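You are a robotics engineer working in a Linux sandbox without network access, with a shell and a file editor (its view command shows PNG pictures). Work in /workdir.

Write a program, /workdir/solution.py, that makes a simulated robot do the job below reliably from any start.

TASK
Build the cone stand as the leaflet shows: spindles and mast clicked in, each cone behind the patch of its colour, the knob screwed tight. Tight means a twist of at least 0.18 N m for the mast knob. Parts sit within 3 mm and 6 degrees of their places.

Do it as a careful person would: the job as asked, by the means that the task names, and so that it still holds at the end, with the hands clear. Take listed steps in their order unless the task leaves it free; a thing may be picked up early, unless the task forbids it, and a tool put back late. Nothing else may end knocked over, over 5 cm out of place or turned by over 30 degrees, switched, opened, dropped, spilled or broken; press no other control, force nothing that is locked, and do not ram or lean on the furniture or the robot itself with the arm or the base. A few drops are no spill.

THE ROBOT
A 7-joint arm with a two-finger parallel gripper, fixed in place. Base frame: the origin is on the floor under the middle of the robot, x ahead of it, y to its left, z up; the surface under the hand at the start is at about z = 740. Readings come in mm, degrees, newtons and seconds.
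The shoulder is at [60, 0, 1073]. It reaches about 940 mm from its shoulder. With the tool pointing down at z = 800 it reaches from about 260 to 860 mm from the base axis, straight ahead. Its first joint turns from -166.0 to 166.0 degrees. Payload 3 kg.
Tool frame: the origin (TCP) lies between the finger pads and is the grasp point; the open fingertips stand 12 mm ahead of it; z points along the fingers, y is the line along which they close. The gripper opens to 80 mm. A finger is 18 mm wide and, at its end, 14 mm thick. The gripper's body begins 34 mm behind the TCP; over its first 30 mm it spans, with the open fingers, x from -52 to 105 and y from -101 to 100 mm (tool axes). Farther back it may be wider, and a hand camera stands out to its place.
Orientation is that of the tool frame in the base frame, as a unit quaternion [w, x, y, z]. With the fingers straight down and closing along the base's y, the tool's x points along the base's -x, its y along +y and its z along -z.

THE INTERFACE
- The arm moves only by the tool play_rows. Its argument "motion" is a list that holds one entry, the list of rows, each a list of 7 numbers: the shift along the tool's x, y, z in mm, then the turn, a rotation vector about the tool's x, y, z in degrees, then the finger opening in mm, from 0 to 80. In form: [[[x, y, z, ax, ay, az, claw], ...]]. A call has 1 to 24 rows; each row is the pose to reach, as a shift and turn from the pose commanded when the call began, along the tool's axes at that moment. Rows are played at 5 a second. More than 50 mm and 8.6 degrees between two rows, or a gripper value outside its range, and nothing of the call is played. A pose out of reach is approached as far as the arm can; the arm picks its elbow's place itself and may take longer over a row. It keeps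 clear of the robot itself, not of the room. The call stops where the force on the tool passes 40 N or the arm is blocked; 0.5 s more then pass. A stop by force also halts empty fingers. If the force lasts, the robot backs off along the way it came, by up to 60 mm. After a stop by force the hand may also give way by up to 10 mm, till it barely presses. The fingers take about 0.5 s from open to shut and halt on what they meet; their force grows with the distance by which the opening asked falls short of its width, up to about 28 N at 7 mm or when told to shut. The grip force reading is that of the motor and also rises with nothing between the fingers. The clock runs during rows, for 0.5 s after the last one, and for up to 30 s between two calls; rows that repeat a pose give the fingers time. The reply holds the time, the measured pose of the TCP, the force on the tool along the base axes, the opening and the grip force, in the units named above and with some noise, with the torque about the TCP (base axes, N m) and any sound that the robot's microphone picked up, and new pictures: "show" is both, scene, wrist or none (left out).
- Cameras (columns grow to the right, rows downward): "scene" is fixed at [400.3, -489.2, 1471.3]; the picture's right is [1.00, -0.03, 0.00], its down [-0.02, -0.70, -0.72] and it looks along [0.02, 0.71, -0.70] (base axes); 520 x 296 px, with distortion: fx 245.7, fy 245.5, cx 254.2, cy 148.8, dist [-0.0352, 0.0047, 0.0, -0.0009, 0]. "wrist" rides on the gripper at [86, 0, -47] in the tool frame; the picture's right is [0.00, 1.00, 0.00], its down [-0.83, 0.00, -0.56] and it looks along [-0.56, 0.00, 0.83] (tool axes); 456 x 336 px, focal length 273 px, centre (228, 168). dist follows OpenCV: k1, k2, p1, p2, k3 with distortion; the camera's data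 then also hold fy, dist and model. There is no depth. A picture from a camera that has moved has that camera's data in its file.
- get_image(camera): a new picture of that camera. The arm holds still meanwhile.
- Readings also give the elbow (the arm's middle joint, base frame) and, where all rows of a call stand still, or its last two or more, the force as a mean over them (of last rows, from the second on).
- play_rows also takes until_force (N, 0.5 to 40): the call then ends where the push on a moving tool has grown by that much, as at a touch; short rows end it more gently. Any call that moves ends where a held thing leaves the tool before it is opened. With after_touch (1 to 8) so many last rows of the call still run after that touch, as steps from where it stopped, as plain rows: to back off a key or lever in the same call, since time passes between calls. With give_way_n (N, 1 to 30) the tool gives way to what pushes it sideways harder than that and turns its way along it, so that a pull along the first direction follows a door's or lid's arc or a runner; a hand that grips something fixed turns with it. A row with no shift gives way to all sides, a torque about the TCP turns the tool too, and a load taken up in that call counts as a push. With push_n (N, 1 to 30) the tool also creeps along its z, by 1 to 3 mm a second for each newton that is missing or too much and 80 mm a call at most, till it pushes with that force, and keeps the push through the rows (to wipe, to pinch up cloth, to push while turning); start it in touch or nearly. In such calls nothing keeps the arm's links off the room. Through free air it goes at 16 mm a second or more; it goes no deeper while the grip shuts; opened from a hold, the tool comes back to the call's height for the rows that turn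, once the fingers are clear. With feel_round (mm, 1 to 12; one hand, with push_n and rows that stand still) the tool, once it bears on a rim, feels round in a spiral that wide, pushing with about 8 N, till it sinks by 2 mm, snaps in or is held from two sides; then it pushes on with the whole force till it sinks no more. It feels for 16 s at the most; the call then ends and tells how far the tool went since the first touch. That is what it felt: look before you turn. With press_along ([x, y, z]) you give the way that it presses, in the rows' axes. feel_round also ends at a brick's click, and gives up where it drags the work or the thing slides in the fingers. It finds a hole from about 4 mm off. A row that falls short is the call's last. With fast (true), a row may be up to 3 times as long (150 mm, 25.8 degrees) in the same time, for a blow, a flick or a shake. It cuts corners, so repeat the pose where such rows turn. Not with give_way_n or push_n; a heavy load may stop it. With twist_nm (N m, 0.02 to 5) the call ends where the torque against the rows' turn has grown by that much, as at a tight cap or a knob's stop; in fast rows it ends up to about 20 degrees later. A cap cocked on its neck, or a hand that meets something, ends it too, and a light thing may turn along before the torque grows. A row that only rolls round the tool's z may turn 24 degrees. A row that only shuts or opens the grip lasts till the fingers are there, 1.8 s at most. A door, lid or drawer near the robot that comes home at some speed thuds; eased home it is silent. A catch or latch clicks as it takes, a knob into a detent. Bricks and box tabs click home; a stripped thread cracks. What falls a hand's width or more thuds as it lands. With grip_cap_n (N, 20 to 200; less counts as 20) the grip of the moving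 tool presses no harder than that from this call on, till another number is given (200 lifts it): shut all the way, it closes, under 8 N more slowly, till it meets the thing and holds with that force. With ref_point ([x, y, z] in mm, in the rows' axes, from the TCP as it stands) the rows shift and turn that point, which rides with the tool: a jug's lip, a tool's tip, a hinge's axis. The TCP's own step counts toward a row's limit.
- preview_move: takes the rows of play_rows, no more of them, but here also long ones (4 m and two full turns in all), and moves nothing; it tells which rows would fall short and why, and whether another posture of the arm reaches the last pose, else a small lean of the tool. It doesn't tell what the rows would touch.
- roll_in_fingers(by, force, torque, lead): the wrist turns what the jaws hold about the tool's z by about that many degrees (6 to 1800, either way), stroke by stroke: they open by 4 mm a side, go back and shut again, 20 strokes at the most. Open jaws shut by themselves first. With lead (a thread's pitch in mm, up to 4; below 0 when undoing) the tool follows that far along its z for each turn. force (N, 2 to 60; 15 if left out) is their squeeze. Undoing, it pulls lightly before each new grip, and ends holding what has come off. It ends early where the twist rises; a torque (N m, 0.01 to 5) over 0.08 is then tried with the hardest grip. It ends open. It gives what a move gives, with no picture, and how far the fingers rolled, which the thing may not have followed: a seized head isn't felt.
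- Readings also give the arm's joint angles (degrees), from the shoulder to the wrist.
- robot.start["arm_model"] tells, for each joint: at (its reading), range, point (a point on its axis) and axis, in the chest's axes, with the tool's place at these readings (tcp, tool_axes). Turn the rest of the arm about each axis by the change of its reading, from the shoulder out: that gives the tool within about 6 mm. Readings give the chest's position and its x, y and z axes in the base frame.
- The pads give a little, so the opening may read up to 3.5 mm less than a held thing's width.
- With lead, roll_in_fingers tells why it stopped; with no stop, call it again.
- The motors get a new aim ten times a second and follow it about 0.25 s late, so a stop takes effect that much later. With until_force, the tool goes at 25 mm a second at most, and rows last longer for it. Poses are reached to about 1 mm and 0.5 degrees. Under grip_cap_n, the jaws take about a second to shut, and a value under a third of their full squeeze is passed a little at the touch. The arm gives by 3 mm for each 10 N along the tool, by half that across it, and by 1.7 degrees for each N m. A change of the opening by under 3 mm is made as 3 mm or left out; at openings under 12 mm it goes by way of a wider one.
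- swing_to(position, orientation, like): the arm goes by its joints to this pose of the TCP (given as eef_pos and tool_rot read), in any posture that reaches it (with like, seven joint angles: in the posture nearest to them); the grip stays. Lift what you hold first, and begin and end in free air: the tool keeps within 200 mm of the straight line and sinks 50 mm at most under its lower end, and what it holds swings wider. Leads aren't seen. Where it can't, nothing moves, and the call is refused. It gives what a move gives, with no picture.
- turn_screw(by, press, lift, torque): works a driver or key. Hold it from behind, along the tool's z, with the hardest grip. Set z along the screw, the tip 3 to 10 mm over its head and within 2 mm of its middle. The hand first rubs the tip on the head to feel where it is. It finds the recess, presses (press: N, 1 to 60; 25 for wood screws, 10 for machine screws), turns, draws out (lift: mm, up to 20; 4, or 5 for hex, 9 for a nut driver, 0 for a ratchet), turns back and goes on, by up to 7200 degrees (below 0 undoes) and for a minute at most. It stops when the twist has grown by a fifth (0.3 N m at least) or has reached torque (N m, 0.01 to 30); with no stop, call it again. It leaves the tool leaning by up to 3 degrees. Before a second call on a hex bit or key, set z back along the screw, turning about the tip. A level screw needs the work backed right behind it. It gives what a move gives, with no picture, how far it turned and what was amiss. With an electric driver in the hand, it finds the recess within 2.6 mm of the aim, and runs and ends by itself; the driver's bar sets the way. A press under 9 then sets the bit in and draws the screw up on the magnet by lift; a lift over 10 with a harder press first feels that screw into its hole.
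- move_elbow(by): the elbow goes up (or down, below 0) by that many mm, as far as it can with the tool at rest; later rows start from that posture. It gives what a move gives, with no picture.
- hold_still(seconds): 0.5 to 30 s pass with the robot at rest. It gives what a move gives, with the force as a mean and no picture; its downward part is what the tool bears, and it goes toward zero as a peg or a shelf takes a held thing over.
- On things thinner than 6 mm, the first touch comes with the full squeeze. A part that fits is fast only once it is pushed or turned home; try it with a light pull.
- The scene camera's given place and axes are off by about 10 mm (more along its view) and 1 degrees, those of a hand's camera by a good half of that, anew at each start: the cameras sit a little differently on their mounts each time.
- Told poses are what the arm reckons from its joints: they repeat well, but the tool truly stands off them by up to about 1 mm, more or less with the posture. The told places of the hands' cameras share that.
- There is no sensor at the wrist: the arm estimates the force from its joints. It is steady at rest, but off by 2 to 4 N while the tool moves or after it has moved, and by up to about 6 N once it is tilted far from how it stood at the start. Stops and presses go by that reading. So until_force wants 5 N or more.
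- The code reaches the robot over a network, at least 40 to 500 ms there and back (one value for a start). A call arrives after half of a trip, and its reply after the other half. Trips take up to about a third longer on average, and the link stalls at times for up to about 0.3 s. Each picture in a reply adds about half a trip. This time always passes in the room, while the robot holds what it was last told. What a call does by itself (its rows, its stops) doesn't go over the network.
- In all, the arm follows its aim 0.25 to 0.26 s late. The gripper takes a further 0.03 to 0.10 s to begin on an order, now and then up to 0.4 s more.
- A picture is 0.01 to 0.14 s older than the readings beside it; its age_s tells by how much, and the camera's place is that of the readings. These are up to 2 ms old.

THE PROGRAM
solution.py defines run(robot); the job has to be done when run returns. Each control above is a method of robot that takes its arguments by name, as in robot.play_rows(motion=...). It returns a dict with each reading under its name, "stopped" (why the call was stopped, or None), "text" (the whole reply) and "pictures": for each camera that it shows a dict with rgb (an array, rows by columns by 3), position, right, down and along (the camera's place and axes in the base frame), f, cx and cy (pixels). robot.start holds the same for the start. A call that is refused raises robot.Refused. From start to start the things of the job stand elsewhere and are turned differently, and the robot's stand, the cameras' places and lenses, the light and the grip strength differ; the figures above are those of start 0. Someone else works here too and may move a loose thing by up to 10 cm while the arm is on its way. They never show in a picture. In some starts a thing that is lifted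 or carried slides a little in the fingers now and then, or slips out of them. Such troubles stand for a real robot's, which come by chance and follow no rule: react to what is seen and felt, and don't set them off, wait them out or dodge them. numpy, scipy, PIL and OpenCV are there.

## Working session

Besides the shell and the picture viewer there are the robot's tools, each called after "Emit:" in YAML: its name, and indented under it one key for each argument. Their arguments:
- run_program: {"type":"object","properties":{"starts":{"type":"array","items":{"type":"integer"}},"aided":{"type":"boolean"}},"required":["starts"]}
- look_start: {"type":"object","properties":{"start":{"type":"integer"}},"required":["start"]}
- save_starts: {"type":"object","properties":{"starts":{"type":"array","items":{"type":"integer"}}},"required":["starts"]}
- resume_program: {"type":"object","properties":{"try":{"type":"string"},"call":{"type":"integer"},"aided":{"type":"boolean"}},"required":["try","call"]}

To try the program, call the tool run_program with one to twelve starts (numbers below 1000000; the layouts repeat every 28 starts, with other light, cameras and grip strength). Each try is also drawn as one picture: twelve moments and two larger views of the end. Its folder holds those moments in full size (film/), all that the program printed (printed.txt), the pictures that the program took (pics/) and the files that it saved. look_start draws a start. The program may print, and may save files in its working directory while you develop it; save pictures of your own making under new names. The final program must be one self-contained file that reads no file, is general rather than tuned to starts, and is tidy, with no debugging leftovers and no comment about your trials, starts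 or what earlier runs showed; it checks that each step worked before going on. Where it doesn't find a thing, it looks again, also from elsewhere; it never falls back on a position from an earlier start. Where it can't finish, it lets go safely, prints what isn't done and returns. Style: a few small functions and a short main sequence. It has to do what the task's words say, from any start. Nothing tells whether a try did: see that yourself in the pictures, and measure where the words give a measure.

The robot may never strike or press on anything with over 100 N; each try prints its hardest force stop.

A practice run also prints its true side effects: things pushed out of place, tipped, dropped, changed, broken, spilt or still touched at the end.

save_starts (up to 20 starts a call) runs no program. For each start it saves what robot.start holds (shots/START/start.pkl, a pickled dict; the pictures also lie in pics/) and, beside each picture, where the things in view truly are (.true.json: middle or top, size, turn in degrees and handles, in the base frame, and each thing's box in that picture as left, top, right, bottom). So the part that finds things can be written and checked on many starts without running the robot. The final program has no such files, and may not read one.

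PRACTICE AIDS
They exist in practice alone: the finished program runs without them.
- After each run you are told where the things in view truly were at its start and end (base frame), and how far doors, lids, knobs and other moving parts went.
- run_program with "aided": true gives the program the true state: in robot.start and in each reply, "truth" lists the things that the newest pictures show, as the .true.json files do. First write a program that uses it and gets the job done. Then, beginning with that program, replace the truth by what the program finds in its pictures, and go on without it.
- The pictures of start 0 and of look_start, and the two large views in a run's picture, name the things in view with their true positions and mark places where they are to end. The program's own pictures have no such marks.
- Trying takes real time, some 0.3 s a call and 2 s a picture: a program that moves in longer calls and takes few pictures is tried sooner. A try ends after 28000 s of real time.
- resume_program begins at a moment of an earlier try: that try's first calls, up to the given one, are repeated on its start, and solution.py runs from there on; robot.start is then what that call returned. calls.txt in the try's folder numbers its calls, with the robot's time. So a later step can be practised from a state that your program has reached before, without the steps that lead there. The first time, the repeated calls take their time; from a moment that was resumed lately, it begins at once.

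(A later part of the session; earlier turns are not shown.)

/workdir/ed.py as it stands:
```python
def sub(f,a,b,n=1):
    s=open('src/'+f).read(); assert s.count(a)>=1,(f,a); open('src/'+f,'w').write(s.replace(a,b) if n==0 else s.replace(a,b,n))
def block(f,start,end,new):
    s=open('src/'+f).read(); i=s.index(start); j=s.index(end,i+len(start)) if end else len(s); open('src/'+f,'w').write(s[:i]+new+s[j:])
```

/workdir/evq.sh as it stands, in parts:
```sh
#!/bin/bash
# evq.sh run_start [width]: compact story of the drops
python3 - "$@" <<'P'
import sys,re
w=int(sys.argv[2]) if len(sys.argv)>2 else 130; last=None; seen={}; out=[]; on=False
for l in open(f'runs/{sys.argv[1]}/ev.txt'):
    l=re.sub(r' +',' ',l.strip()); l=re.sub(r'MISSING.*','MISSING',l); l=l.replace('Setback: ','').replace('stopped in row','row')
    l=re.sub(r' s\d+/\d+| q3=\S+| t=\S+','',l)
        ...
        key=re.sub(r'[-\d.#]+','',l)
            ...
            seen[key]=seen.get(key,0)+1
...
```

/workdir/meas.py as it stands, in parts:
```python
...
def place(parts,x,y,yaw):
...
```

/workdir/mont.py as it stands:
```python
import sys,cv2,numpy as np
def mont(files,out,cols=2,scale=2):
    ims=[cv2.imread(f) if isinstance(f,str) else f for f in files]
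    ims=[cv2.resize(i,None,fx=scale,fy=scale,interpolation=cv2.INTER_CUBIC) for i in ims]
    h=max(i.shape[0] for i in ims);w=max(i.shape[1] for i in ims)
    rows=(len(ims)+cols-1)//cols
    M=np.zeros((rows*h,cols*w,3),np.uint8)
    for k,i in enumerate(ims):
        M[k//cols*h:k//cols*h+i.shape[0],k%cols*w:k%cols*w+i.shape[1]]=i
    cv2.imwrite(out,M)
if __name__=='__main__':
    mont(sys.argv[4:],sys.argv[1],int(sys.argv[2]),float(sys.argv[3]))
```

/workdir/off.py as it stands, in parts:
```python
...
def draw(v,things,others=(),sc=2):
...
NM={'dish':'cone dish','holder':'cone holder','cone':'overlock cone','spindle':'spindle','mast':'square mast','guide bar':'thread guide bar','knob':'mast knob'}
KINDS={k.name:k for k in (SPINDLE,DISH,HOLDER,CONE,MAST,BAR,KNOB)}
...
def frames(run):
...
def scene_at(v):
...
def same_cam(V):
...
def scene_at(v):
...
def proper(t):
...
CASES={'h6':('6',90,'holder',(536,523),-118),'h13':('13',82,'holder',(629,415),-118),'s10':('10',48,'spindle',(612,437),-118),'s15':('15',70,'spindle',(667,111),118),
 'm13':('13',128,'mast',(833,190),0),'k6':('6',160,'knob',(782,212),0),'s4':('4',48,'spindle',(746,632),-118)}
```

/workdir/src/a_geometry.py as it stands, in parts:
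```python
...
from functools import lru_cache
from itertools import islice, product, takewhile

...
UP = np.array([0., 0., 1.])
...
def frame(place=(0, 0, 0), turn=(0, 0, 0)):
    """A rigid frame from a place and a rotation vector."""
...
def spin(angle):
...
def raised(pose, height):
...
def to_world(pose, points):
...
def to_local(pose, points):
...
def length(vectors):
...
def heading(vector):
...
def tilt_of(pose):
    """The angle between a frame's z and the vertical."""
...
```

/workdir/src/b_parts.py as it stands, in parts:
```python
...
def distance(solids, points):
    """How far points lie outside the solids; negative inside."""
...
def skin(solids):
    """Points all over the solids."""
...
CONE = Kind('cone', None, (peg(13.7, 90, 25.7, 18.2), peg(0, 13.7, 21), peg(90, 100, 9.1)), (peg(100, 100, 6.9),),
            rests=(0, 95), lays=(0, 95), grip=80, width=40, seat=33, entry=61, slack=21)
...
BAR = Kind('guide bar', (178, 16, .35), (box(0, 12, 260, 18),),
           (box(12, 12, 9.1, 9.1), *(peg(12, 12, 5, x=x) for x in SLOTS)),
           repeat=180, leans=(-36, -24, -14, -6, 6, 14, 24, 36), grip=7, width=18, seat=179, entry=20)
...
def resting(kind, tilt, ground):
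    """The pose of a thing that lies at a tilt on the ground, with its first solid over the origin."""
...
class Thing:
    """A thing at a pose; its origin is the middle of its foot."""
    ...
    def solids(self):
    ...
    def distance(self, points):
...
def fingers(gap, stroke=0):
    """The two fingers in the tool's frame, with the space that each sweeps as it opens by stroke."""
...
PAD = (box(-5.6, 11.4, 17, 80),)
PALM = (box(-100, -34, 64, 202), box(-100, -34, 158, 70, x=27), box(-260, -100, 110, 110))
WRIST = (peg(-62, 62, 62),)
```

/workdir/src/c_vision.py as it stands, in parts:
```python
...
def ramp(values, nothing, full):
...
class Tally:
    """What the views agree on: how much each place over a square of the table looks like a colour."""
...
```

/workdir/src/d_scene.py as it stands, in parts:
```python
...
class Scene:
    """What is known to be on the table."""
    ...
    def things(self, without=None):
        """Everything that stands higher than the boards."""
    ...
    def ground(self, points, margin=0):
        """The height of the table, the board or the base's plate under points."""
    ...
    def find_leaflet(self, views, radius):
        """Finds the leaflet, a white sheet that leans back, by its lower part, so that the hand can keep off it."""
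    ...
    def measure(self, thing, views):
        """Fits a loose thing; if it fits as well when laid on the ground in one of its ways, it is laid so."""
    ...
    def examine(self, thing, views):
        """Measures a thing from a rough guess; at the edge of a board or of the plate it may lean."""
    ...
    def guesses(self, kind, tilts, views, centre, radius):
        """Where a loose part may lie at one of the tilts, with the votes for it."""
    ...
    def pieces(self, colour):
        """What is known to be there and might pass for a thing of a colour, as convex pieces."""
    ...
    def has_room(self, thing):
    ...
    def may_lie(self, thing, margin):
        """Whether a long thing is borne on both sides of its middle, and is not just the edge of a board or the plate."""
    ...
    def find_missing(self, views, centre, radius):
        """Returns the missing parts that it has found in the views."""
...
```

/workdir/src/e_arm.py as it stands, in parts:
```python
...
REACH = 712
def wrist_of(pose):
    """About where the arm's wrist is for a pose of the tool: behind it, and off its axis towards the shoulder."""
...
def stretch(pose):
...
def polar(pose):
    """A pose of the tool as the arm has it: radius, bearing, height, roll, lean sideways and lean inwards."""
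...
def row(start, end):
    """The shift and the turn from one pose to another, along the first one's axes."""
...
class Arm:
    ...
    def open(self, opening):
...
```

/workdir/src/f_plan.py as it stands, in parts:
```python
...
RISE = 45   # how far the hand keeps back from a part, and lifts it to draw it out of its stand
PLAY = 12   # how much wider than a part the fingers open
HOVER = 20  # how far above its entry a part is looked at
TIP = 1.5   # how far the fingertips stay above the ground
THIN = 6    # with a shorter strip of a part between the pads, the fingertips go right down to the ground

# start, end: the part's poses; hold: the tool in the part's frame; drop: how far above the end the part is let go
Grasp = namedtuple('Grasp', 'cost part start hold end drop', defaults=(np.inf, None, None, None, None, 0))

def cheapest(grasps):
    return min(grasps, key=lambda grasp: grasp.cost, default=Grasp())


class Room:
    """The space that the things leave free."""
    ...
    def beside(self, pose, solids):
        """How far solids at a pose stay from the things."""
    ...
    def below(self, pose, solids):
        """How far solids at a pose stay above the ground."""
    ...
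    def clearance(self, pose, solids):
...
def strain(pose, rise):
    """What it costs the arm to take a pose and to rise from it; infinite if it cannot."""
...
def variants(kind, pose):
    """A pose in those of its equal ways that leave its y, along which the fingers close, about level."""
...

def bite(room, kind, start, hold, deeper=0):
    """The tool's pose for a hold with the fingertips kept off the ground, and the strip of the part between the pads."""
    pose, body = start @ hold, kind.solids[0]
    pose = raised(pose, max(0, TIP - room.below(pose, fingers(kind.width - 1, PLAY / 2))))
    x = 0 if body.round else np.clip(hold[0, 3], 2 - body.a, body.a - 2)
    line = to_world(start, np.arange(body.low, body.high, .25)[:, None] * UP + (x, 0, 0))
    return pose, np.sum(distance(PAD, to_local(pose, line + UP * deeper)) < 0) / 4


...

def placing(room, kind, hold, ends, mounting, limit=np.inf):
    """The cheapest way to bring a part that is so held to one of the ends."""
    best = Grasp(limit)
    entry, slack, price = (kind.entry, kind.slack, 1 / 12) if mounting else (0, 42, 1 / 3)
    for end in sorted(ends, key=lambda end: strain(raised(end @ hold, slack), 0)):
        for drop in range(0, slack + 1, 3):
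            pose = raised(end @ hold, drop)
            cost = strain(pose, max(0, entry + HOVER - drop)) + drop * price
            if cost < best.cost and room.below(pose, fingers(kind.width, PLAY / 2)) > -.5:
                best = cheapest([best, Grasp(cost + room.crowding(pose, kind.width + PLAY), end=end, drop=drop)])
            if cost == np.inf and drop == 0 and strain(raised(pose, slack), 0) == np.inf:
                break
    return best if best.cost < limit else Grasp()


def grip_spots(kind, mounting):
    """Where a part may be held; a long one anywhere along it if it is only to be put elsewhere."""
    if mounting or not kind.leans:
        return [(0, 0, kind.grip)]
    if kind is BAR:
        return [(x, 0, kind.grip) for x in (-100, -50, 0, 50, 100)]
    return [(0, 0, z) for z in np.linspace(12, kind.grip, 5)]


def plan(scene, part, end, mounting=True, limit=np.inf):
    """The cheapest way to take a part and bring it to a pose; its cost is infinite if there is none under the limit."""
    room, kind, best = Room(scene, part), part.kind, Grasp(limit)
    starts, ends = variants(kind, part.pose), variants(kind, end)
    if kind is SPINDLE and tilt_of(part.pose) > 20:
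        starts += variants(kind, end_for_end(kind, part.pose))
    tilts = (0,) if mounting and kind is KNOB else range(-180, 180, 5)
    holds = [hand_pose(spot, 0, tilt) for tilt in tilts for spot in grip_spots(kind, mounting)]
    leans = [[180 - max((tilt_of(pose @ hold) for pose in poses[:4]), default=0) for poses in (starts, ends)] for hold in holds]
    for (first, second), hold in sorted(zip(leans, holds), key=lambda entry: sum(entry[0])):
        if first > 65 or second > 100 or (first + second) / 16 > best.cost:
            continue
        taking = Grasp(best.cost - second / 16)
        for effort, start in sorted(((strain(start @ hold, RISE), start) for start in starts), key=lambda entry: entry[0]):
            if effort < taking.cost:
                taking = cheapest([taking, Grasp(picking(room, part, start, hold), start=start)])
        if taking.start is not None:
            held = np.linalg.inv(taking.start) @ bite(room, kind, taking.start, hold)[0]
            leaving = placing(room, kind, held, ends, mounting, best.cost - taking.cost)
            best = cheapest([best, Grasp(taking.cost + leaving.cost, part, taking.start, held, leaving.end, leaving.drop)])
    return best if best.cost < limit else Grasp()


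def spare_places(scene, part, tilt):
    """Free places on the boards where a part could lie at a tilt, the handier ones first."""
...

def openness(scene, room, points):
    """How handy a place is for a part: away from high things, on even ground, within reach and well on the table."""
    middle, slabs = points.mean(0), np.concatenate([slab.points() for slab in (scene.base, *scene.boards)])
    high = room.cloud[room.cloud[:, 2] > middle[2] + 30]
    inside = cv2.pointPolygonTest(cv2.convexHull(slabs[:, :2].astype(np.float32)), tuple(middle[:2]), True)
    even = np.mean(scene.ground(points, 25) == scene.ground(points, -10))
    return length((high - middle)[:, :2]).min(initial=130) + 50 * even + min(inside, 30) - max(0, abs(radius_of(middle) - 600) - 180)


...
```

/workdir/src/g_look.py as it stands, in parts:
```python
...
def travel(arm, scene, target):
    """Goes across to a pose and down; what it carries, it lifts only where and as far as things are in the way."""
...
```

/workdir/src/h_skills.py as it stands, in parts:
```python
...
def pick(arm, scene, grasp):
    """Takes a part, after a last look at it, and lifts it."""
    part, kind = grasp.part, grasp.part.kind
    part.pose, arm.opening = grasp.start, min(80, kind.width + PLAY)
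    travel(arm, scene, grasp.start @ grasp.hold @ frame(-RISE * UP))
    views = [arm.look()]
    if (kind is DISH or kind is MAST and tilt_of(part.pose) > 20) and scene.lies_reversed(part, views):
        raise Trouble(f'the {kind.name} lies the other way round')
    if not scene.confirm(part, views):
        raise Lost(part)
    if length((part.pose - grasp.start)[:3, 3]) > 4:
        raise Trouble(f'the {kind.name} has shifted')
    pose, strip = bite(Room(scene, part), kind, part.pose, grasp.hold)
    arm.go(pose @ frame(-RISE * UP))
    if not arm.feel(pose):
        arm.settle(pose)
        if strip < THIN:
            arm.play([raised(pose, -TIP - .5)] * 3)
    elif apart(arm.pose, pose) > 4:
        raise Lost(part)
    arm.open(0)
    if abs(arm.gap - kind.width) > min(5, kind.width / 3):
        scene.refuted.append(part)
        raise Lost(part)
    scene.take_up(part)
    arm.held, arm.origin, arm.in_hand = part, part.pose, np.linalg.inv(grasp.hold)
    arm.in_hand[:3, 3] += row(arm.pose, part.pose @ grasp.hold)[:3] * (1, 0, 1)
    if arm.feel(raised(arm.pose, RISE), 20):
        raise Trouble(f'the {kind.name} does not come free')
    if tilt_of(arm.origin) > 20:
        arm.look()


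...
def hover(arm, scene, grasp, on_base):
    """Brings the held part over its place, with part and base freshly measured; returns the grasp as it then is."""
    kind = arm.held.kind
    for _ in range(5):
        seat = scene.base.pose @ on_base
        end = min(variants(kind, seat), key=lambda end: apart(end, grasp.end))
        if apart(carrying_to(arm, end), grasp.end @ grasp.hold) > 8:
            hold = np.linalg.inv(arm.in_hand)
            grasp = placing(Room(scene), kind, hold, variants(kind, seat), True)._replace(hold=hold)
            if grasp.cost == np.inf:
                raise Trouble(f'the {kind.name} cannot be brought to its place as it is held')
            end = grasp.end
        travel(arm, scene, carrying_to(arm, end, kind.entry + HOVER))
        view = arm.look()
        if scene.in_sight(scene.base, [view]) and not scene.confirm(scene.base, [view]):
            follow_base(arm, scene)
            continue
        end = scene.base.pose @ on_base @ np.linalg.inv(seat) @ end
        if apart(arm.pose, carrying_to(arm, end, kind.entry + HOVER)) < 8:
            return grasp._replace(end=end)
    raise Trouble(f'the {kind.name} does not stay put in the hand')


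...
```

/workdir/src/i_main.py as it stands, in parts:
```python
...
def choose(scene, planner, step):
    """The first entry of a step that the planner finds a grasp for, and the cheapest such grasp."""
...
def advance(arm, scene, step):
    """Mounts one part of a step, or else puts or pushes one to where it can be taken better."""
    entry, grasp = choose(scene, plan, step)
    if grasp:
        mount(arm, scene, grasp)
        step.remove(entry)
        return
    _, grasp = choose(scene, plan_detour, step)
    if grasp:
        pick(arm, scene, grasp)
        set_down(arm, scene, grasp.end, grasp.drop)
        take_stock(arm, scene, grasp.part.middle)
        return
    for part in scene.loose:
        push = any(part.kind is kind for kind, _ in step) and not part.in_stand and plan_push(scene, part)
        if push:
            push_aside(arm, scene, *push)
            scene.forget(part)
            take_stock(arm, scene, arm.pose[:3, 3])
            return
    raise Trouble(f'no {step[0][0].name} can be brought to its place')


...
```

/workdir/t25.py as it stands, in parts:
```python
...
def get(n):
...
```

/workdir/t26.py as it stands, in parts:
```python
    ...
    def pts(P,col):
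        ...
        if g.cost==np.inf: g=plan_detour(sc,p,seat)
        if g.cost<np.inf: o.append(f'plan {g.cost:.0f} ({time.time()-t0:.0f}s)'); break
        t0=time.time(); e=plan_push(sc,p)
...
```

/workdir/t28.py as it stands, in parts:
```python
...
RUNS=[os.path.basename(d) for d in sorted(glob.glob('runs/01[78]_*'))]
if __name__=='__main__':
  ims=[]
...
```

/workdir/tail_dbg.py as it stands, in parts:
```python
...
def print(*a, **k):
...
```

View /workdir/v/a.png

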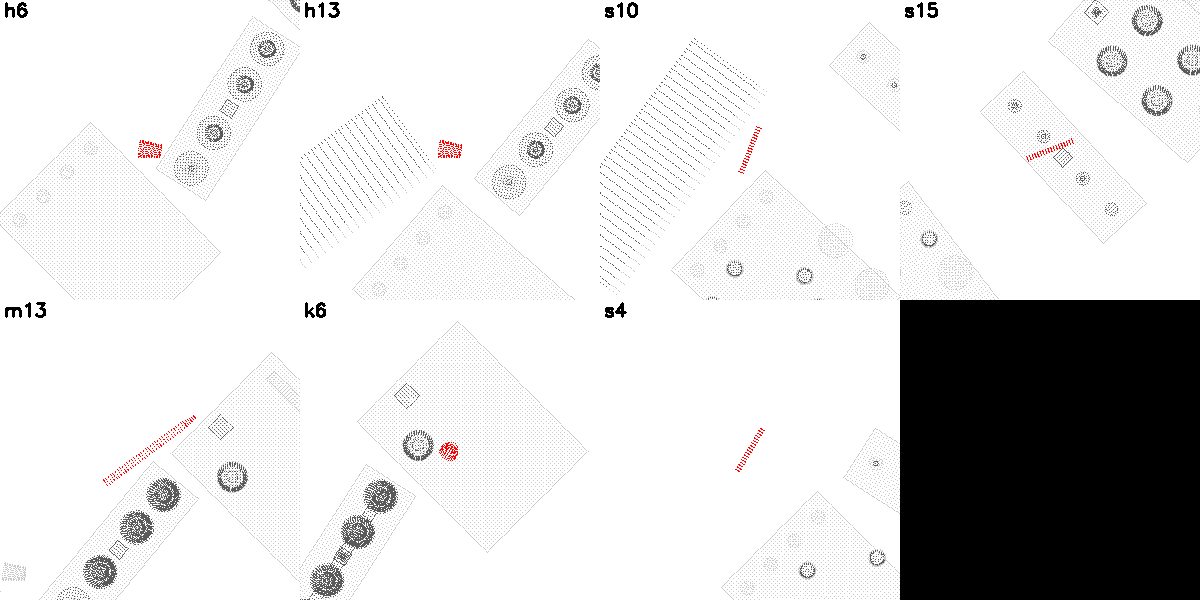

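```bash
cd /workdir && export OMP_NUM_THREADS=1 && python3 - <<'E'
from ed import *
block('f_plan.py','# start, end: the part','def cheapest','''# start, end: the part's poses; hold: the tool in the part's frame; drop: how far above the end the part is let go;
# twist: how far the fingers turn the part about the vertical as they close
Grasp = namedtuple('Grasp', 'cost part start hold end drop twist', defaults=(np.inf, None, None, None, None, 0, 0))


''')
block('f_plan.py','def bite(','def placing(','''def squared(start, hold, twist):
    """How a part lies once fingers that close on it askew have turned it square."""
    spot = to_world(start, hold[:3, 3])
    return frame(spot, twist * UP) @ frame(-spot) @ start


def opening_for(part, pose, twist):
    """How wide the fingers open to come down round a part."""
    if not twist:
        return part.kind.width + PLAY
    local = to_local(pose, part.points())
    return 2 * abs(local[abs(local[:, 0]) < 13, 1]).max(initial=part.kind.width / 2) + PLAY


def bite(room, kind, start, hold, opening, deeper=0):
    """The tool's pose for a hold with the fingertips kept off the ground, and the strip of the part between the pads."""
    pose, body = start @ hold, kind.solids[0]
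    pose = raised(pose, max(0, TIP - room.below(pose, fingers(kind.width - 1, (opening - kind.width) / 2))))
    x = 0 if body.round else np.clip(hold[0, 3], 2 - body.a, body.a - 2)
    line = to_world(start, np.arange(body.low, body.high, .25)[:, None] * UP + (x, 0, 0))
    return pose, np.sum(distance(PAD, to_local(pose, line + UP * deeper)) < 0) / 4


def picking(room, part, start, hold, twist=0):
    """The grasp that takes a part with a hold, and its cost."""
    kind, square = part.kind, squared(start, hold, twist)
    opening = opening_for(part, square @ hold, twist)
    pose, strip = bite(room, kind, square, hold, opening)
    if strip < THIN:
        _, strip = bite(room, kind, square, hold, opening, TIP)
    if strip < 3.5 or opening > 80 or distance(PALM, to_local(pose, part.points())).min() < 2:
        return Grasp()
    crowding = max(room.crowding(pose @ frame(-back * UP), opening) for back in (0, RISE / 2, RISE))
    lever = length((pose[:3, 3] - to_world(square, UP * kind.solids[0].high / 2))[:2])
    cost = strain(pose, RISE) + crowding + 4 * ramp(strip, 10, 3) + 20 * abs(start[2, 1]) + lever / 20 + abs(twist) / 10
    return Grasp(cost, part, start, np.linalg.inv(square) @ pose, twist=twist)


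''')
sub('f_plan.py','''                taking = cheapest([taking, Grasp(picking(room, part, start, hold), start=start)])
        if taking.start is not None:
            held = np.linalg.inv(taking.start) @ bite(room, kind, taking.start, hold)[0]
            leaving = placing(room, kind, held, ends, mounting, best.cost - taking.cost)
            best = cheapest([best, Grasp(taking.cost + leaving.cost, part, taking.start, held, leaving.end, leaving.drop)])
    return best if best.cost < limit else Grasp()
''','''                taking = cheapest([taking, picking(room, part, start, hold)])
        if taking.part:
            best = cheapest([best, placing(room, taking, ends, mounting, best.cost)])
    return best if best.cost < limit else Grasp()
''')
block('f_plan.py','def placing(','def grip_spots','''def placing(room, taking, ends, mounting, limit=np.inf):
    """The cheapest way to go on from the taking of a part to one of the ends."""
    best, kind = Grasp(limit), taking.part.kind
    entry, slack, price = (kind.entry, kind.slack, 1 / 12) if mounting else (0, 42, 1 / 3)
    for end in sorted(ends, key=lambda end: strain(raised(end @ taking.hold, slack), 0)):
        for drop in range(0, slack + 1, 3):
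            pose = raised(end @ taking.hold, drop)
            cost = taking.cost + strain(pose, max(0, entry + HOVER - drop)) + drop * price
            if cost < best.cost and room.below(pose, fingers(kind.width, PLAY / 2)) > -.5:
                cost += room.crowding(pose, kind.width + PLAY)
                best = cheapest([best, taking._replace(cost=cost, end=end, drop=drop)])
            elif cost == np.inf and drop == 0 and strain(raised(pose, slack), 0) == np.inf:
                break
    return best if best.cost < limit else Grasp()


''')
block('f_plan.py','def openness(',None,'''def any_taking(room, part, limit=np.inf):
    """The cheapest way to get hold of a part at all, if need be with the fingers askew to it."""
    best, kind = Grasp(limit), part.kind
    twists = (0, -20, 20, -40, 40, -55, 55) + (() if kind.leans else (-70, 70, 90))
    for twist, start, tilt in product(twists, variants(kind, part.pose), range(-180, 180, 10)):
        for hold in (hand_pose(spot, 0, tilt) for spot in grip_spots(kind, False)):
            pose = squared(start, hold, twist) @ hold
            if tilt_of(pose) > 115 and abs(twist) / 10 + strain(pose, RISE) < best.cost:
                best = cheapest([best, picking(room, part, start, hold, twist)])
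    return best if best.cost < limit else Grasp()


def plan_rescue(scene, part, _):
    """A way to get a part out of a tight spot to a free place."""
    room, kind = Room(scene, part), part.kind
    taking = any_taking(room, part)
    places = (pose for tilt in kind.lays for pose in islice(spare_places(scene, part, tilt), 20))
    ends = (end for pose in places for end in variants(kind, pose))
    return placing(room, taking, ends, False) if taking.part else Grasp()


def landing(room, part, direction, share, yaw, tilt):
    """The pose of the shut fingers just behind a part, from which they can push it one way, and its cost."""
    points, across = part.points(), np.cross(UP, direction)
    over = hand_pose(points.mean(0) + share * np.ptp(points @ across) * across, heading(direction) + yaw, tilt)
    over = raised(over, TIP - room.below(over, fingers(0)))
    for back in range(12, 130, 3):
        pose = frame(-back * direction) @ over
        pose = raised(pose, max(0, TIP - room.below(pose, fingers(0))))
        if distance(fingers(0) + PALM, to_local(pose, points)).min() > 3:
            if distance(fingers(0), to_local(frame(12 * direction) @ pose, points)).min() < -1.5:
                crowding = max(room.crowding(raised(pose, height), 0) for height in (0, RISE / 2))
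                return strain(pose, RISE) + crowding + 5 * abs(share), pose
            break
    return np.inf, None


def plan_push(scene, part):
    """The first and last pose of the shut fingers that push a part to where it can be taken; None if there are none."""
    room, points, best = Room(scene, part), part.points(), (np.inf, None)
    lying = tilt_of(part.pose) > 30 and part.kind is not BAR
    tight = min(2, room.beside(part.pose, part.solids)) - 2
    for angle in heading(part.pose[:3, 2 if lying else 0]) + np.arange(0, 360, 90 if part.kind.leans else 45):
        direction = spin(angle)[:3, 0]
        ways = product((0, -.2, .2, -.35, .35), range(0, 360, 30), (0, 15, -15, 30, -30, 45, -45))
        cost, start = min((landing(room, part, direction, *way) for way in ways), key=lambda entry: entry[0])
        for shift in np.arange(15, 151, 15)[:, None] * direction if cost < best[0] else ():
            end, moved = frame(shift + 4 * direction) @ start, Thing(part.kind, frame(shift) @ part.pose)
            steps = points[:, 2] - scene.ground(points + shift)
            if (strain(end, RISE) + room.crowding(end, 0) == np.inf or room.below(end, fingers(0)) < TIP / 2
                    or room.beside(moved.pose, moved.solids) < tight or steps.min() < -4):
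                break
            moved.pose = raised(moved.pose, -steps.min())
            effort = cost + length(shift) / 50
            best = min(best, (effort + any_taking(room, moved, best[0] - effort).cost, (start, end)), key=lambda entry: entry[0])
    return best[1]
''')
sub('h_skills.py','''    part.pose, arm.opening = grasp.start, min(80, kind.width + PLAY)
    travel(arm, scene, grasp.start @ grasp.hold @ frame(-RISE * UP))
''','''    pose = squared(grasp.start, grasp.hold, grasp.twist) @ grasp.hold
    part.pose, arm.opening = grasp.start, opening_for(part, pose, grasp.twist)
    travel(arm, scene, pose @ frame(-RISE * UP))
''')
sub('h_skills.py','''    pose, strip = bite(Room(scene, part), kind, part.pose, grasp.hold)
''','''    square = squared(part.pose, grasp.hold, grasp.twist)
    pose, strip = bite(Room(scene, part), kind, square, grasp.hold, arm.opening)
''')
sub('h_skills.py','''    if abs(arm.gap - kind.width) > min(5, kind.width / 3):
''','''    if arm.gap < kind.width / 2 if grasp.twist else abs(arm.gap - kind.width) > min(5, kind.width / 3):
''')
sub('h_skills.py','row(arm.pose, part.pose @ grasp.hold)','row(arm.pose, square @ grasp.hold)')
sub('h_skills.py','''            hold = np.linalg.inv(arm.in_hand)
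            grasp = placing(Room(scene), kind, hold, variants(kind, seat), True)._replace(hold=hold)
''','''            grasp = placing(Room(scene), grasp._replace(hold=np.linalg.inv(arm.in_hand)), variants(kind, seat), True)
''')
sub('i_main.py','''    _, grasp = choose(scene, plan_detour, step)
    if grasp:
''','''    grasp = choose(scene, plan_detour, step)[1] or choose(scene, plan_rescue, step)[1]
    if grasp:
''')
sub('a_geometry.py','islice, product, takewhile','islice, product')
s=open('t26.py').read()
s=s.replace("        if g.cost<np.inf: o.append(f'plan {g.cost:.0f} ({time.time()-t0:.0f}s)'); break","        if g.cost==np.inf: g=plan_rescue(sc,p,seat)\n        if g.cost<np.inf:\n            P=squared(g.start,g.hold,g.twist)@g.hold; pts(to_world(P,skin(fingers(opening_for(p,P,g.twist))+PALM[:1])[::3]),(255,160,0)); o.append(f'plan {g.cost:.0f} tw{g.twist} lean{180-tilt_of(P):.0f} op{opening_for(p,P,g.twist):.0f} T{tilt_of(g.end):.0f} ({time.time()-t0:.0f}s)'); break")
open('t26.py','w').write(s)
E
python3 t26.py
```

```text
h6 ['push [19. -2.] lean15 roll93 (14s)', 'plan 7 tw-40 lean4 op66 T96 (11s)']
h13 ['NO PUSH']
s10 ['plan 10 tw55 lean0 op59 T90 (69s)']
s15 ['plan 20 tw20 lean50 op46 T90 (51s)']
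m13 ['NO PUSH']
k6 ['NO PUSH']
s4 ['NO PUSH']
```

```bash
cd /workdir && export OMP_NUM_THREADS=1 && cat > t31.py <<'E'
from t25 import *
for n in sys.argv[1:] or CASES:
    sc,p,seat=get(n); kind=p.kind; room=Room(sc,p); print('==',n)
    best=[]
    for spot,st,tilt,tw in product(grip_spots(kind,False),variants(kind,p.pose),range(-180,180,10),(0,-20,20,-40,40,-55,55,-70,70,90)):
        hold=hand_pose(spot,0,tilt); sq=squared(st,hold,tw); pose=sq@hold
        if 180-tilt_of(pose)>65: continue
        g=opening_for(p,pose,tw); pose,strip=bite(room,kind,sq,hold,g)
        c=[min(room.clearance(pose@frame(-b*UP),PALM) for b in (0,22,45))-2,room.clearance(frame(wrist_of(pose)),WRIST)-2,room.beside(pose,fingers(g)),strip-2,(REACH-stretch(raised(pose,RISE)))/3,81-g,min(polar(pose)[3]+100,190-polar(pose)[3])]
        best.append((min(c),spot[2],180-tilt_of(pose),tw,np.round(c,1),picking(room,p,st,hold,tw).cost))
    for b in sorted(best,key=lambda b:-b[0])[:4]: print(f'   z{b[1]:.0f} lean{b[2]:.0f} tw{b[3]} palm/wrist/fing/strip/reach/open/roll',b[4],f'cost {b[5]:.1f}')
E
python3 t31.py h6 h13 m13 k6
```

```text
== h6
   z25 lean44 tw20 palm/wrist/fing/strip/reach/open/roll [  9.1  28.    8.2  -2.   -1.6  24.7 133.9] cost inf
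   z25 lean44 tw40 palm/wrist/fing/strip/reach/open/roll [  9.1  28.   -1.1  -2.   13.9  14.8 113.9] cost inf
   z25 lean34 tw20 palm/wrist/fing/strip/reach/open/roll [  7.1  28.   11.   -2.    6.5  25.9 133.9] cost inf
   z25 lean34 tw40 palm/wrist/fing/strip/reach/open/roll [ 15.   28.   -1.1  -2.   18.9  14.8 113.9] cost inf
== h13
   z25 lean16 tw70 palm/wrist/fing/strip/reach/open/roll [-1.7 28.  16.6 15.2 22.7 12.  37.8] cost inf
   z25 lean16 tw70 palm/wrist/fing/strip/reach/open/roll [-1.7 28.  16.6 15.2 22.7 12.  72.2] cost inf
   z25 lean36 tw90 palm/wrist/fing/strip/reach/open/roll [ 1.1 28.  11.6 17.8 -2.5 16.2 57.8] cost inf
   z25 lean26 tw70 palm/wrist/fing/strip/reach/open/roll [-2.7 28.  16.6 16.  15.9 12.  37.8] cost inf
== m13
   z12 lean50 tw-20 palm/wrist/fing/strip/reach/open/roll [ -1.8  16.5  15.5  -2.   -1.8  39.3 102.5] cost inf
   z119 lean10 tw55 palm/wrist/fing/strip/reach/open/roll [-2.4 15.2 14.3 -2.   7.3  9.8 20.4] cost inf
   z119 lean1 tw55 palm/wrist/fing/strip/reach/open/roll [ 7.9 28.  14.9 -2.  -3.4 10.9 20.5] cost inf
   z119 lean1 tw40 palm/wrist/fing/strip/reach/open/roll [ 1.7 28.  25.7 -2.  -3.6 32.1 35.5] cost inf
== k6
   z19 lean49 tw-40 palm/wrist/fing/strip/reach/open/roll [-0.7 28.   2.3  7.2  6.2 34.6 12.6] cost inf
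   z19 lean49 tw-55 palm/wrist/fing/strip/reach/open/roll [-0.7 28.   6.4  7.2 19.4 31.  -2.4] cost inf
   z19 lean51 tw55 palm/wrist/fing/strip/reach/open/roll [-2.7 22.  -3.8  8.2 48.2 31.   2.4] cost inf
   z19 lean29 tw-55 palm/wrist/fing/strip/reach/open/roll [ -5.5  28.    8.7   7.2  20.6  31.  112.4] cost inf
```

```bash
cd /workdir && export OMP_NUM_THREADS=1 && cat > t32.py <<'E'
from t25 import *
for n in sys.argv[1:] or CASES:
    scene,part,seat=get(n); room,points=Room(scene,part),part.points(); tight=min(2,room.beside(part.pose,part.solids))-2; print('==',n,round(tight))
    for angle in heading(part.pose[:3,2])+np.arange(0,360,90 if part.kind.leans else 45):
        direction=spin(angle)[:3,0]
        ways=list(product((0,-.2,.2,-.35,.35),range(0,360,30),(0,15,-15,30,-30,45,-45)))
        L=[landing(room,part,direction,*w) for w in ways]; ok=[l for l in L if l[0]<np.inf]
        o=[]
        if ok:
          cost,start=min(ok,key=lambda e:e[0])
          for shift in np.arange(15,151,15)[:,None]*direction:
            end,moved=frame(shift+4*direction)@start,Thing(part.kind,frame(shift)@part.pose); steps=points[:,2]-scene.ground(points+shift)
            why=[w for w,b in zip('strain crowd below beside step'.split(),(strain(end,RISE)==np.inf,room.crowding(end,0)==np.inf,room.below(end,fingers(0))<TIP/2,room.beside(moved.pose,moved.solids)<tight,steps.min()<-4)) if b]
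            if why: o.append(why); break
            moved.pose=raised(moved.pose,-steps.min()); o.append(round(any_taking(room,moved).cost,1))
        print(f'  {angle%360:.0f} touch {sum(l[1] is not None for l in L)} ok {len(ok)}',*o)
E
python3 t32.py k6 h13 m13
```

```text
== k6 0
  149 touch 348 ok 9 inf ['crowd']
  194 touch 350 ok 0
  239 touch 334 ok 0
  284 touch 338 ok 0
  329 touch 362 ok 0
  14 touch 344 ok 31 inf ['crowd']
  59 touch 336 ok 45 ['crowd', 'beside']
  104 touch 352 ok 35 ['crowd', 'beside']
== h13 0
  263 touch 304 ok 0
  308 touch 290 ok 0
  353 touch 292 ok 0
  38 touch 268 ok 2 ['crowd']
  83 touch 240 ok 2 ['crowd']
  128 touch 256 ok 7 ['crowd']
  173 touch 310 ok 9 ['crowd']
  218 touch 290 ok 0
== m13 0
  307 touch 357 ok 0
  37 touch 126 ok 0
  127 touch 86 ok 0
  217 touch 358 ok 0
```

```bash
cd /workdir && export OMP_NUM_THREADS=1 && python3 - <<'E'
from ed import *
block('f_plan.py','def landing(',None,'''def landings(room, part, direction):
    """Poses of the shut fingers just behind a part, from which they can push it one way, with their costs."""
    points, across = part.points(), np.cross(UP, direction)
    for share, yaw, tilt in product((0, -.2, .2, -.35, .35), range(0, 360, 30), range(-45, 46, 15)):
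        over = hand_pose(points.mean(0) + share * np.ptp(points @ across) * across, heading(direction) + yaw, tilt)
        over = raised(over, TIP - room.below(over, fingers(0)))
        behind = (frame(-back * direction) @ over for back in range(12, 200, 3))
        pose = next(pose for pose in behind if distance(fingers(0) + PALM, to_local(pose, points)).min() > 3)
        pose = raised(pose, max(0, TIP - room.below(pose, fingers(0))))
        if distance(fingers(0), to_local(frame(12 * direction) @ pose, points)).min() < -1.5:
            yield 5 * abs(share) + pushing(room, pose) + room.crowding(raised(pose, RISE / 2), 0), pose


def pushing(room, pose):
    """What it costs to have the shut fingers at a pose near the ground."""
    return strain(pose, RISE) + room.crowding(pose, 0) if room.below(pose, fingers(0)) > TIP / 2 else np.inf


def plan_push(scene, part):
    """The first and last pose of the shut fingers that push a part to where it can be taken; None if there are none."""
    room, points, least, best = Room(scene, part), part.points(), np.inf, None
    lying = tilt_of(part.pose) > 30 and part.kind is not BAR
    tight = min(2, room.beside(part.pose, part.solids)) - 2
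    for angle in heading(part.pose[:3, 2 if lying else 0]) + np.arange(0, 360, 90 if part.kind.leans else 45):
        direction = spin(angle)[:3, 0]
        starts = sorted(landings(room, part, direction), key=lambda entry: entry[0])
        for shift in np.arange(15, 151, 15)[:, None] * direction:
            slide, rise = frame(shift + 4 * direction), (scene.ground(points + shift) - points[:, 2]).max()
            starts = [(cost, pose) for cost, pose in starts if cost < least and pushing(room, slide @ pose) < np.inf]
            moved = Thing(part.kind, frame(shift + rise * UP) @ part.pose)
            if not starts or rise > 4 or room.beside(moved.pose, moved.solids) < tight:
                break
            cost, start = starts[0][0] + length(shift) / 50, starts[0][1]
            cost += any_taking(room, moved, least - cost).cost
            if cost < least:
                least, best = cost, (start, slide @ start)
    return best
''')
sub('f_plan.py','''        behind = (frame(-back * direction) @ over for back in range(12, 200, 3))''','''        behind = (frame(-back * direction) @ over for back in count(12, 3))''')
sub('a_geometry.py','import islice, product','import count, islice, product')
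E
grep -n "count" src/*.py | grep -v "^src/a_" | head -20; python3 t26.py h6 h13 k6
```

```text
src/b_parts.py:43:    count = 1 + int(length(end - start) / step)
src/b_parts.py:44:    shares = (np.arange(count)[:, None] + .5) / count
src/b_parts.py:45:    return start + shares * (end - start), np.tile((end - start) / length(end - start), (count, 1))
src/d_scene.py:222:        tried, count = [], self.missing.count(kind)
src/d_scene.py:224:        searches = [islice(self.guesses(kind, tilts, views, centre, radius), 2 * count + 8) for tilts in ways]
src/d_scene.py:226:            for vote, thing in guesses if sum(entry[0] > .65 for entry in tried) < count else ():
src/e_arm.py:50:    """How far two poses differ, with a degree counted as 2 mm."""
src/e_arm.py:59:    count = 1 + int(6 * max(length(steps[:, :3]).max(), 6 * length(steps[:, 3:]).max()) / stride)
src/e_arm.py:60:    return [from_polar(*values) for values in np.linspace(first, last, count + 1)[1:]]
src/f_plan.py:216:        behind = (frame(-back * direction) @ over for back in count(12, 3))
h6 ['push [19. -2.] lean15 roll93 (13s)', 'plan 7 tw-40 lean4 op66 T96 (11s)']
h13 ['NO PUSH']
k6 ['NO PUSH']
```

```bash
cd /workdir && export OMP_NUM_THREADS=1 && python3 - <<'E'
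from ed import *
sub('f_plan.py','count(12, 3)','range(12, 400, 3)')
sub('a_geometry.py','import count, islice, product','import islice, product')
E
cat > t32.py <<'E'
from t25 import *
for n in sys.argv[1:] or CASES:
    scene,part,seat=get(n); room,points=Room(scene,part),part.points(); tight=min(2,room.beside(part.pose,part.solids))-2; print('==',n,round(tight))
    for angle in heading(part.pose[:3,2])+np.arange(0,360,90 if part.kind.leans else 45):
        direction=spin(angle)[:3,0]; o=[]
        starts=sorted(landings(room,part,direction),key=lambda e:e[0])
        for shift in np.arange(15,151,15)[:,None]*direction:
            slide, rise = frame(shift + 4 * direction), (scene.ground(points + shift) - points[:, 2]).max()
            starts = [(cost, pose) for cost, pose in starts if cost < np.inf and pushing(room, slide @ pose) < np.inf]
            moved = Thing(part.kind, frame(shift + rise * UP) @ part.pose)
            if not starts or rise > 4 or room.beside(moved.pose, moved.solids) < tight: o.append(('nostart' if not starts else 'rise' if rise>4 else 'beside')); break
            o.append(f'{len(starts)}:{any_taking(room,moved).cost:.0f}')
        print(f'  {angle%360:.0f}',*o)
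E
python3 t32.py k6 h13
```

```text
== k6 0
  149 1:inf nostart
  194 nostart
  239 nostart
  284 nostart
  329 nostart
  14 8:inf 3:inf 2:inf nostart
  59 beside
  104 beside
== h13 0
  263 nostart
  308 nostart
  353 nostart
  38 nostart
  83 nostart
  128 nostart
  173 2:inf nostart
  218 nostart
```

```bash
cd /workdir && export OMP_NUM_THREADS=1 && for s in 12 15 4 10; do echo "== $s"; ./evq.sh 018_start$s 150 | grep -E "FORCED|find|MISSING|GAVE" | head -24; done
```

```text
== 12
[116] FORCED DROP [576.6 157.9 920.7]
[128] find spindle #32 [] MISSING
[165] find spindle #44 [] MISSING
[213] FORCED DROP [573.9 198. 923.6]
[389] ## GAVE UP [('spindle', -48), ('spindle', -118)]
== 15
[92] FORCED DROP [538.1 406.4 922.6]
[104] find spindle #28 ['[587.3 425.8 745.2] T90 true[-0.3 0.2 -1.2] T90']
[126] FORCED DROP [691.5 123.5 924.5]
[155] find spindle #42 [] MISSING
[193] find spindle #54 ['[667. 111.3 759.2] T90 true[ 1. -0.3 -1.2] T90']
[364] ## GAVE UP [('spindle', 118)]
[524] FORCED DROP [701.4 100.4 935.6]
[537] find cone #127 [] MISSING
[568] find cone #139 [] MISSING
[865] ## GAVE UP [('cone', -48)]
== 4
[70] FORCED DROP [645.6 516.9 920.3]
[83] find spindle #25 ['[744.5 631.8 744.2] T90 ']
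[148] FORCED DROP [542.8 593.8 880.4]
[161] find spindle #40 ['[514.9 637.3 786.6] T0 true[ 1.1 -1.3 1.4] T0']
[282] ## GAVE UP [('spindle', -118)]
[437] FORCED DROP [723.9 337.5 955. ]
[450] find cone #101 ['[751.8 170.2 760.6] T93 true[-0.8 -1.2 1.4] T95']
[519] FORCED DROP [ 880. 234. 1036.2]
[532] find mast #117 [] MISSING
[569] find mast #129 ['[588.5 754.9 738.6] T90 ']
[580] find mast #133 ['[653.7 705.3 740.5] T89 ']
[604] find mast #141 ['[652.1 709.2 740.5] T88 ']
[629] find mast #149 [] MISSING
[664] find mast #161 ['[659.3 704.4 739.5] T89 ']
[688] find mast #169 ['[663. 700.8 741.3] T88 ']
[710] find mast #177 ['[657.6 706.8 738.8] T89 ']
[761] find mast #193 ['[660.4 703.8 739.6] T88 ']
[817] find mast #213 ['[642.1 714.6 742.7] T88 ']
[945] find mast #257 ['[654.6 702.5 749.7] T90 ']
[954] ## GAVE UP [('mast', 0)]
== 10
[73] FORCED DROP [577. 445. 922.6]
[85] find spindle #26 ['[612.3 437.6 744.7] T90 true[-0.3 1.4 -0.7] T90']
[107] FORCED DROP [533.4 432.1 921.8]
[121] find spindle #35 ['[494.5 448.5 786.5] T1 true[-41.5 38.5 1.5] T0']
[292] ## GAVE UP [('spindle', -118)]
[374] FORCED DROP [395.6 494. 879.4]
[387] find holder #90 ['[357.1 500.7 766.2] T0 true[-0.1 0.3 -1.2] T0']
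[526] FORCED DROP [ 750.1 140.3 1056.3]
[539] find mast #113 [] MISSING
[573] find mast #125 ['[120.6 355. 747.3] T90 ']
[583] find mast #129 [] MISSING
[666] find mast #157 ['[242.5 31.5 742.8] T89 ']
[1368] ## GAVE UP [('mast', 0)]
```

```bash
cd /workdir && export OMP_NUM_THREADS=1 && cat > t33.py <<'E'
from off import *
# t33.py run last n name [centre radius]: rerun find on logged frames
def refind(run,last,n,name,radius=300):
    run=run if '_' in run else '018_start'+run
    F=frames(run); V=same_cam(F[last-n+1:last+1]); v=V[-1]; sc=scene_at(v); T=[proper(t) for t in v.things[1:]]; sc.fixed=T
    if not any(t.kind.name=='leaflet' for t in T):
        k=next(i for i,f in enumerate(F) if len(f.things)>5); W=F[k-20:k-4]
        for w in W: w.camera=v.camera
        sc.loose=[]; sc.find_leaflet(W,750); sc.fixed=sc.fixed+T
    kind=replace(CONE,colour='white') if name=='white' else KINDS[name]
    sc.missing=[kind]; t0=time.time(); c=np.mean([w.tool[:3,3] for w in V[-4:]],0) if radius<=300 else sc.base.middle
    found=sc.find_missing(V,c,radius)
    tr=[(x['centre'],x['tilt']) for w in V for x in w.truth or [] if x['name']==NM[kind.name]]
    print(run,last,name,[(t.middle,round(tilt_of(t.pose)),round(sc.measure(t,V),2)) for t in found],f'{time.time()-t0:.0f}s',sorted(set(map(str,tr)))[:6])
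    return sc,V,found,c
if __name__=='__main__':
  ims=[]
  for a in (('12',32,4,'spindle'),('15',42,4,'spindle'),('15',127,4,'white'),('4',117,4,'mast'),('10',113,4,'mast')):
    sc,V,found,c=refind(*a)
    for v in V[::3]+V[1:2]: ims.append(draw(v,found,sc.things(),1))
  mont(ims,'v/a.png',3,.75)
E
python3 t33.py
```

```text
018_start12 32 spindle [(array([575.76, 193.27, 795.16]), 0, np.float64(0.75))] 1s ['([460.0, 481.0, 788.0], 0)', '([572.0, 257.0, 794.0], 0)']
018_start15 42 spindle [] 20s ['([587.0, 426.0, 744.0], 90)', '([668.0, 111.0, 758.0], 90)']
018_start15 127 white [] 1s ['([742.0, 171.0, 823.0], 0)', '([799.0, 86.0, 767.0], 87)', '([818.0, -126.0, 798.0], 0)', '([883.0, -51.0, 798.0], 0)']
018_start4 117 mast [] 26s ['([887.0, 226.0, 840.0], 0)']
018_start10 113 mast [] 25s []
```

View /workdir/v/a.png

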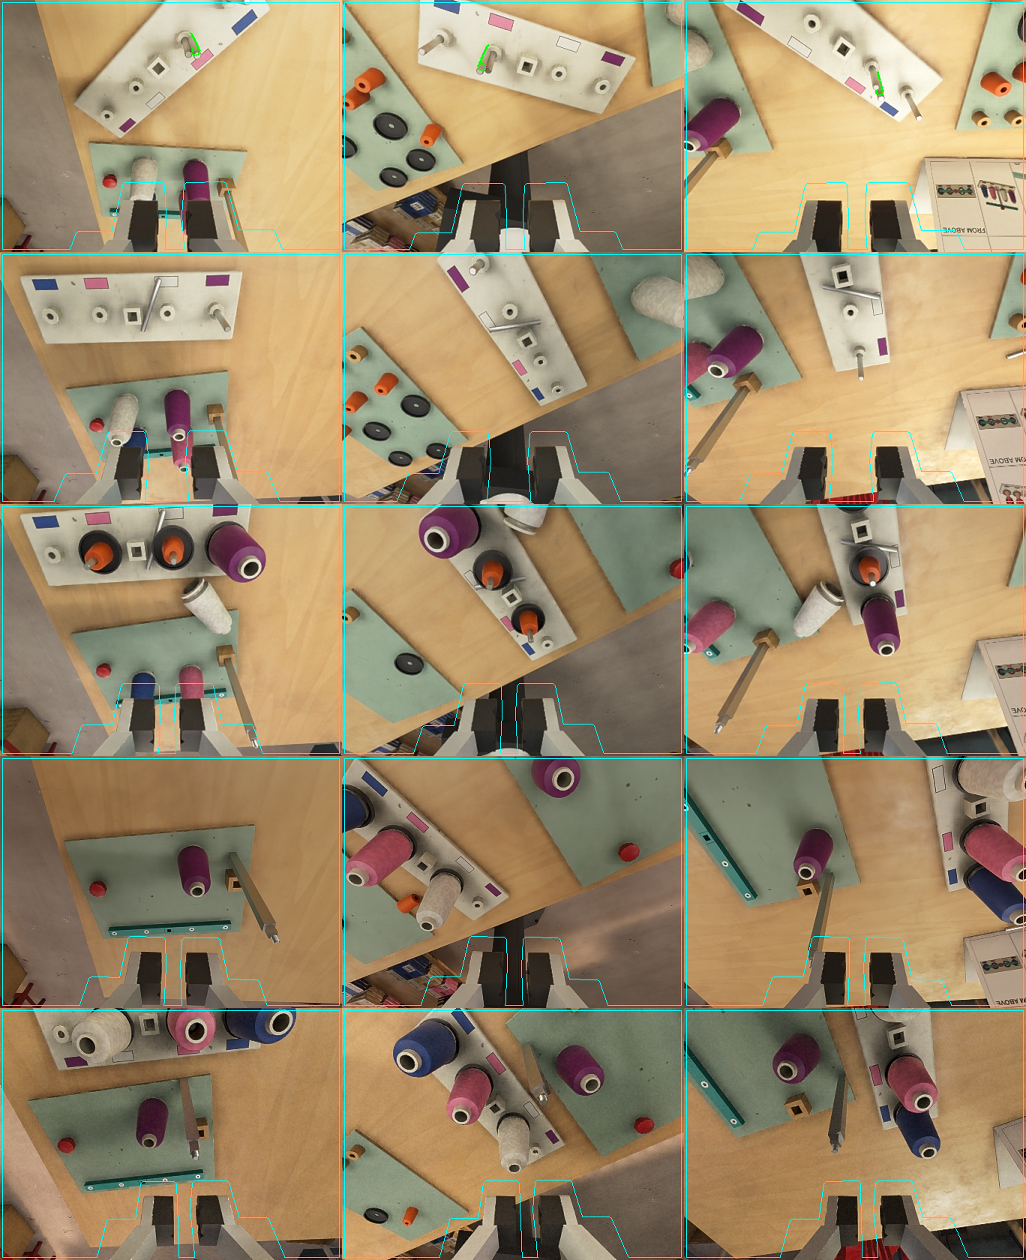

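```bash
cd /workdir && export OMP_NUM_THREADS=1 && cat > t34.py <<'E'
from t33 import *
import t33
def dbg(a,truth,tilts):
    Scene.find_missing=lambda *a:[]
    sc,V,_,c=refind(*a); kind=sc.missing[0]
    lies=[resting(kind,t,sc.table+g) for t in tilts for g in ((7,) if not kind.stand else (0,7,14))]
    tally=Tally(V,kind.colour,c,300,sc.pieces(kind.colour))
    for vote,pose in tally.guesses(kind.solids[0],lies,6):
        t=Thing(kind,pose); m=t.middle; ok=sc.has_room(t),sc.may_lie(t,9); q=sc.examine(t,V)
        print(f'  v{vote:.2f}',m,ok,f'q{q:.2f}',t.middle,round(tilt_of(t.pose)),sc.may_lie(t,4),sc.has_room(t))
    return [np.dstack([m[...,0]*255,m[...,0]*255,(1-m[...,1])*128+m[...,0]*127]).astype(np.uint8) for m in tally.maps]
ims=dbg(('15',127,4,'white'),None,[95])+dbg(('4',117,4,'mast'),None,[0])+dbg(('10',113,4,'mast'),None,[0])+dbg(('15',42,4,'spindle'),None,[90])
mont(ims,'v/a.png',4,.62)
E
python3 t34.py
```

```text
018_start15 127 white [] 0s ['([742.0, 171.0, 823.0], 0)', '([799.0, 86.0, 767.0], 87)', '([818.0, -126.0, 798.0], 0)', '([883.0, -51.0, 798.0], 0)']
  v0.63 [813.72  85.93 770.86] (True, True) q0.32 [814.9   83.76 763.89] 95 True True
  v0.25 [552.9  -72.15 770.86] (True, True) q0.09 [548.01 -71.58 771.84] 95 True True
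  v0.20 [923.85 395.04 770.86] (True, True) q0.07 [922.25 393.51 771.84] 95 True True
018_start4 117 mast [] 0s ['([887.0, 226.0, 840.0], 0)']
  v0.29 [897.35 229.2  846.79] (True, True) q0.39 [896.25 231.02 846.78] 0 True True
  v0.28 [873.35 221.2  832.79] (True, True) q0.34 [876.46 219.54 832.81] 0 True True
  v0.26 [471.35 281.2  832.79] (True, True) q0.23 [471.43 283.51 828.35] 1 True True
  v0.25 [499.35 269.2  846.79] (True, True) q0.23 [502.93 268.72 842.84] 1 True True
  v0.22 [471.35 327.2  832.79] (True, True) q0.24 [464.84 327.2  832.82] 0 True True
  v0.21 [497.35 237.2  846.79] (True, True) q0.25 [500.69 235.39 846.79] 0 True True
018_start10 113 mast [] 0s []
  v0.34 [788.72 130.55 847.02] (True, True) q0.39 [789.14 129.81 847.03] 0 True True
  v0.22 [744.72 114.55 840.02] (True, True) q0.34 [745.44 115.09 841.02] 0 True True
  v0.21 [ 678.72 -101.45  847.02] (True, True) q0.24 [ 679.14 -100.18  847.  ] 0 True True
  v0.21 [ 680.72 -127.45  833.02] (True, True) q0.25 [ 682.09 -124.09  833.04] 0 True True
  v0.21 [470.72  52.55 833.02] (True, True) q0.48 [474.01  48.71 833.02] 0 True True
  v0.20 [806.72 418.55 833.02] (True, True) q0.25 [808.02 425.02 831.09] 1 True True
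018_start15 42 spindle [] 0s ['([587.0, 426.0, 744.0], 90)', '([668.0, 111.0, 758.0], 90)']
  v0.54 [668.34 104.38 752.24] (False, True) q0.52 [663.23 108.66 755.63] 90 True False
  v0.38 [694.76 396.64 759.24] (True, False) q0.43 [691.94 403.   762.09] 92 False True
  v0.32 [421.19  38.85 759.24] (True, False) q0.35 [414.62  37.82 759.24] 90 False True
  v0.31 [412.76  68.64 745.24] (True, True) q0.39 [409.31  70.33 745.21] 90 True True
  v0.30 [691.4   48.59 745.24] (True, False) q0.42 [688.45  53.14 740.68] 89 False False
  v0.30 [673.28  32.71 745.24] (True, False) q0.30 [668.97  36.26 736.78] 91 False True
```

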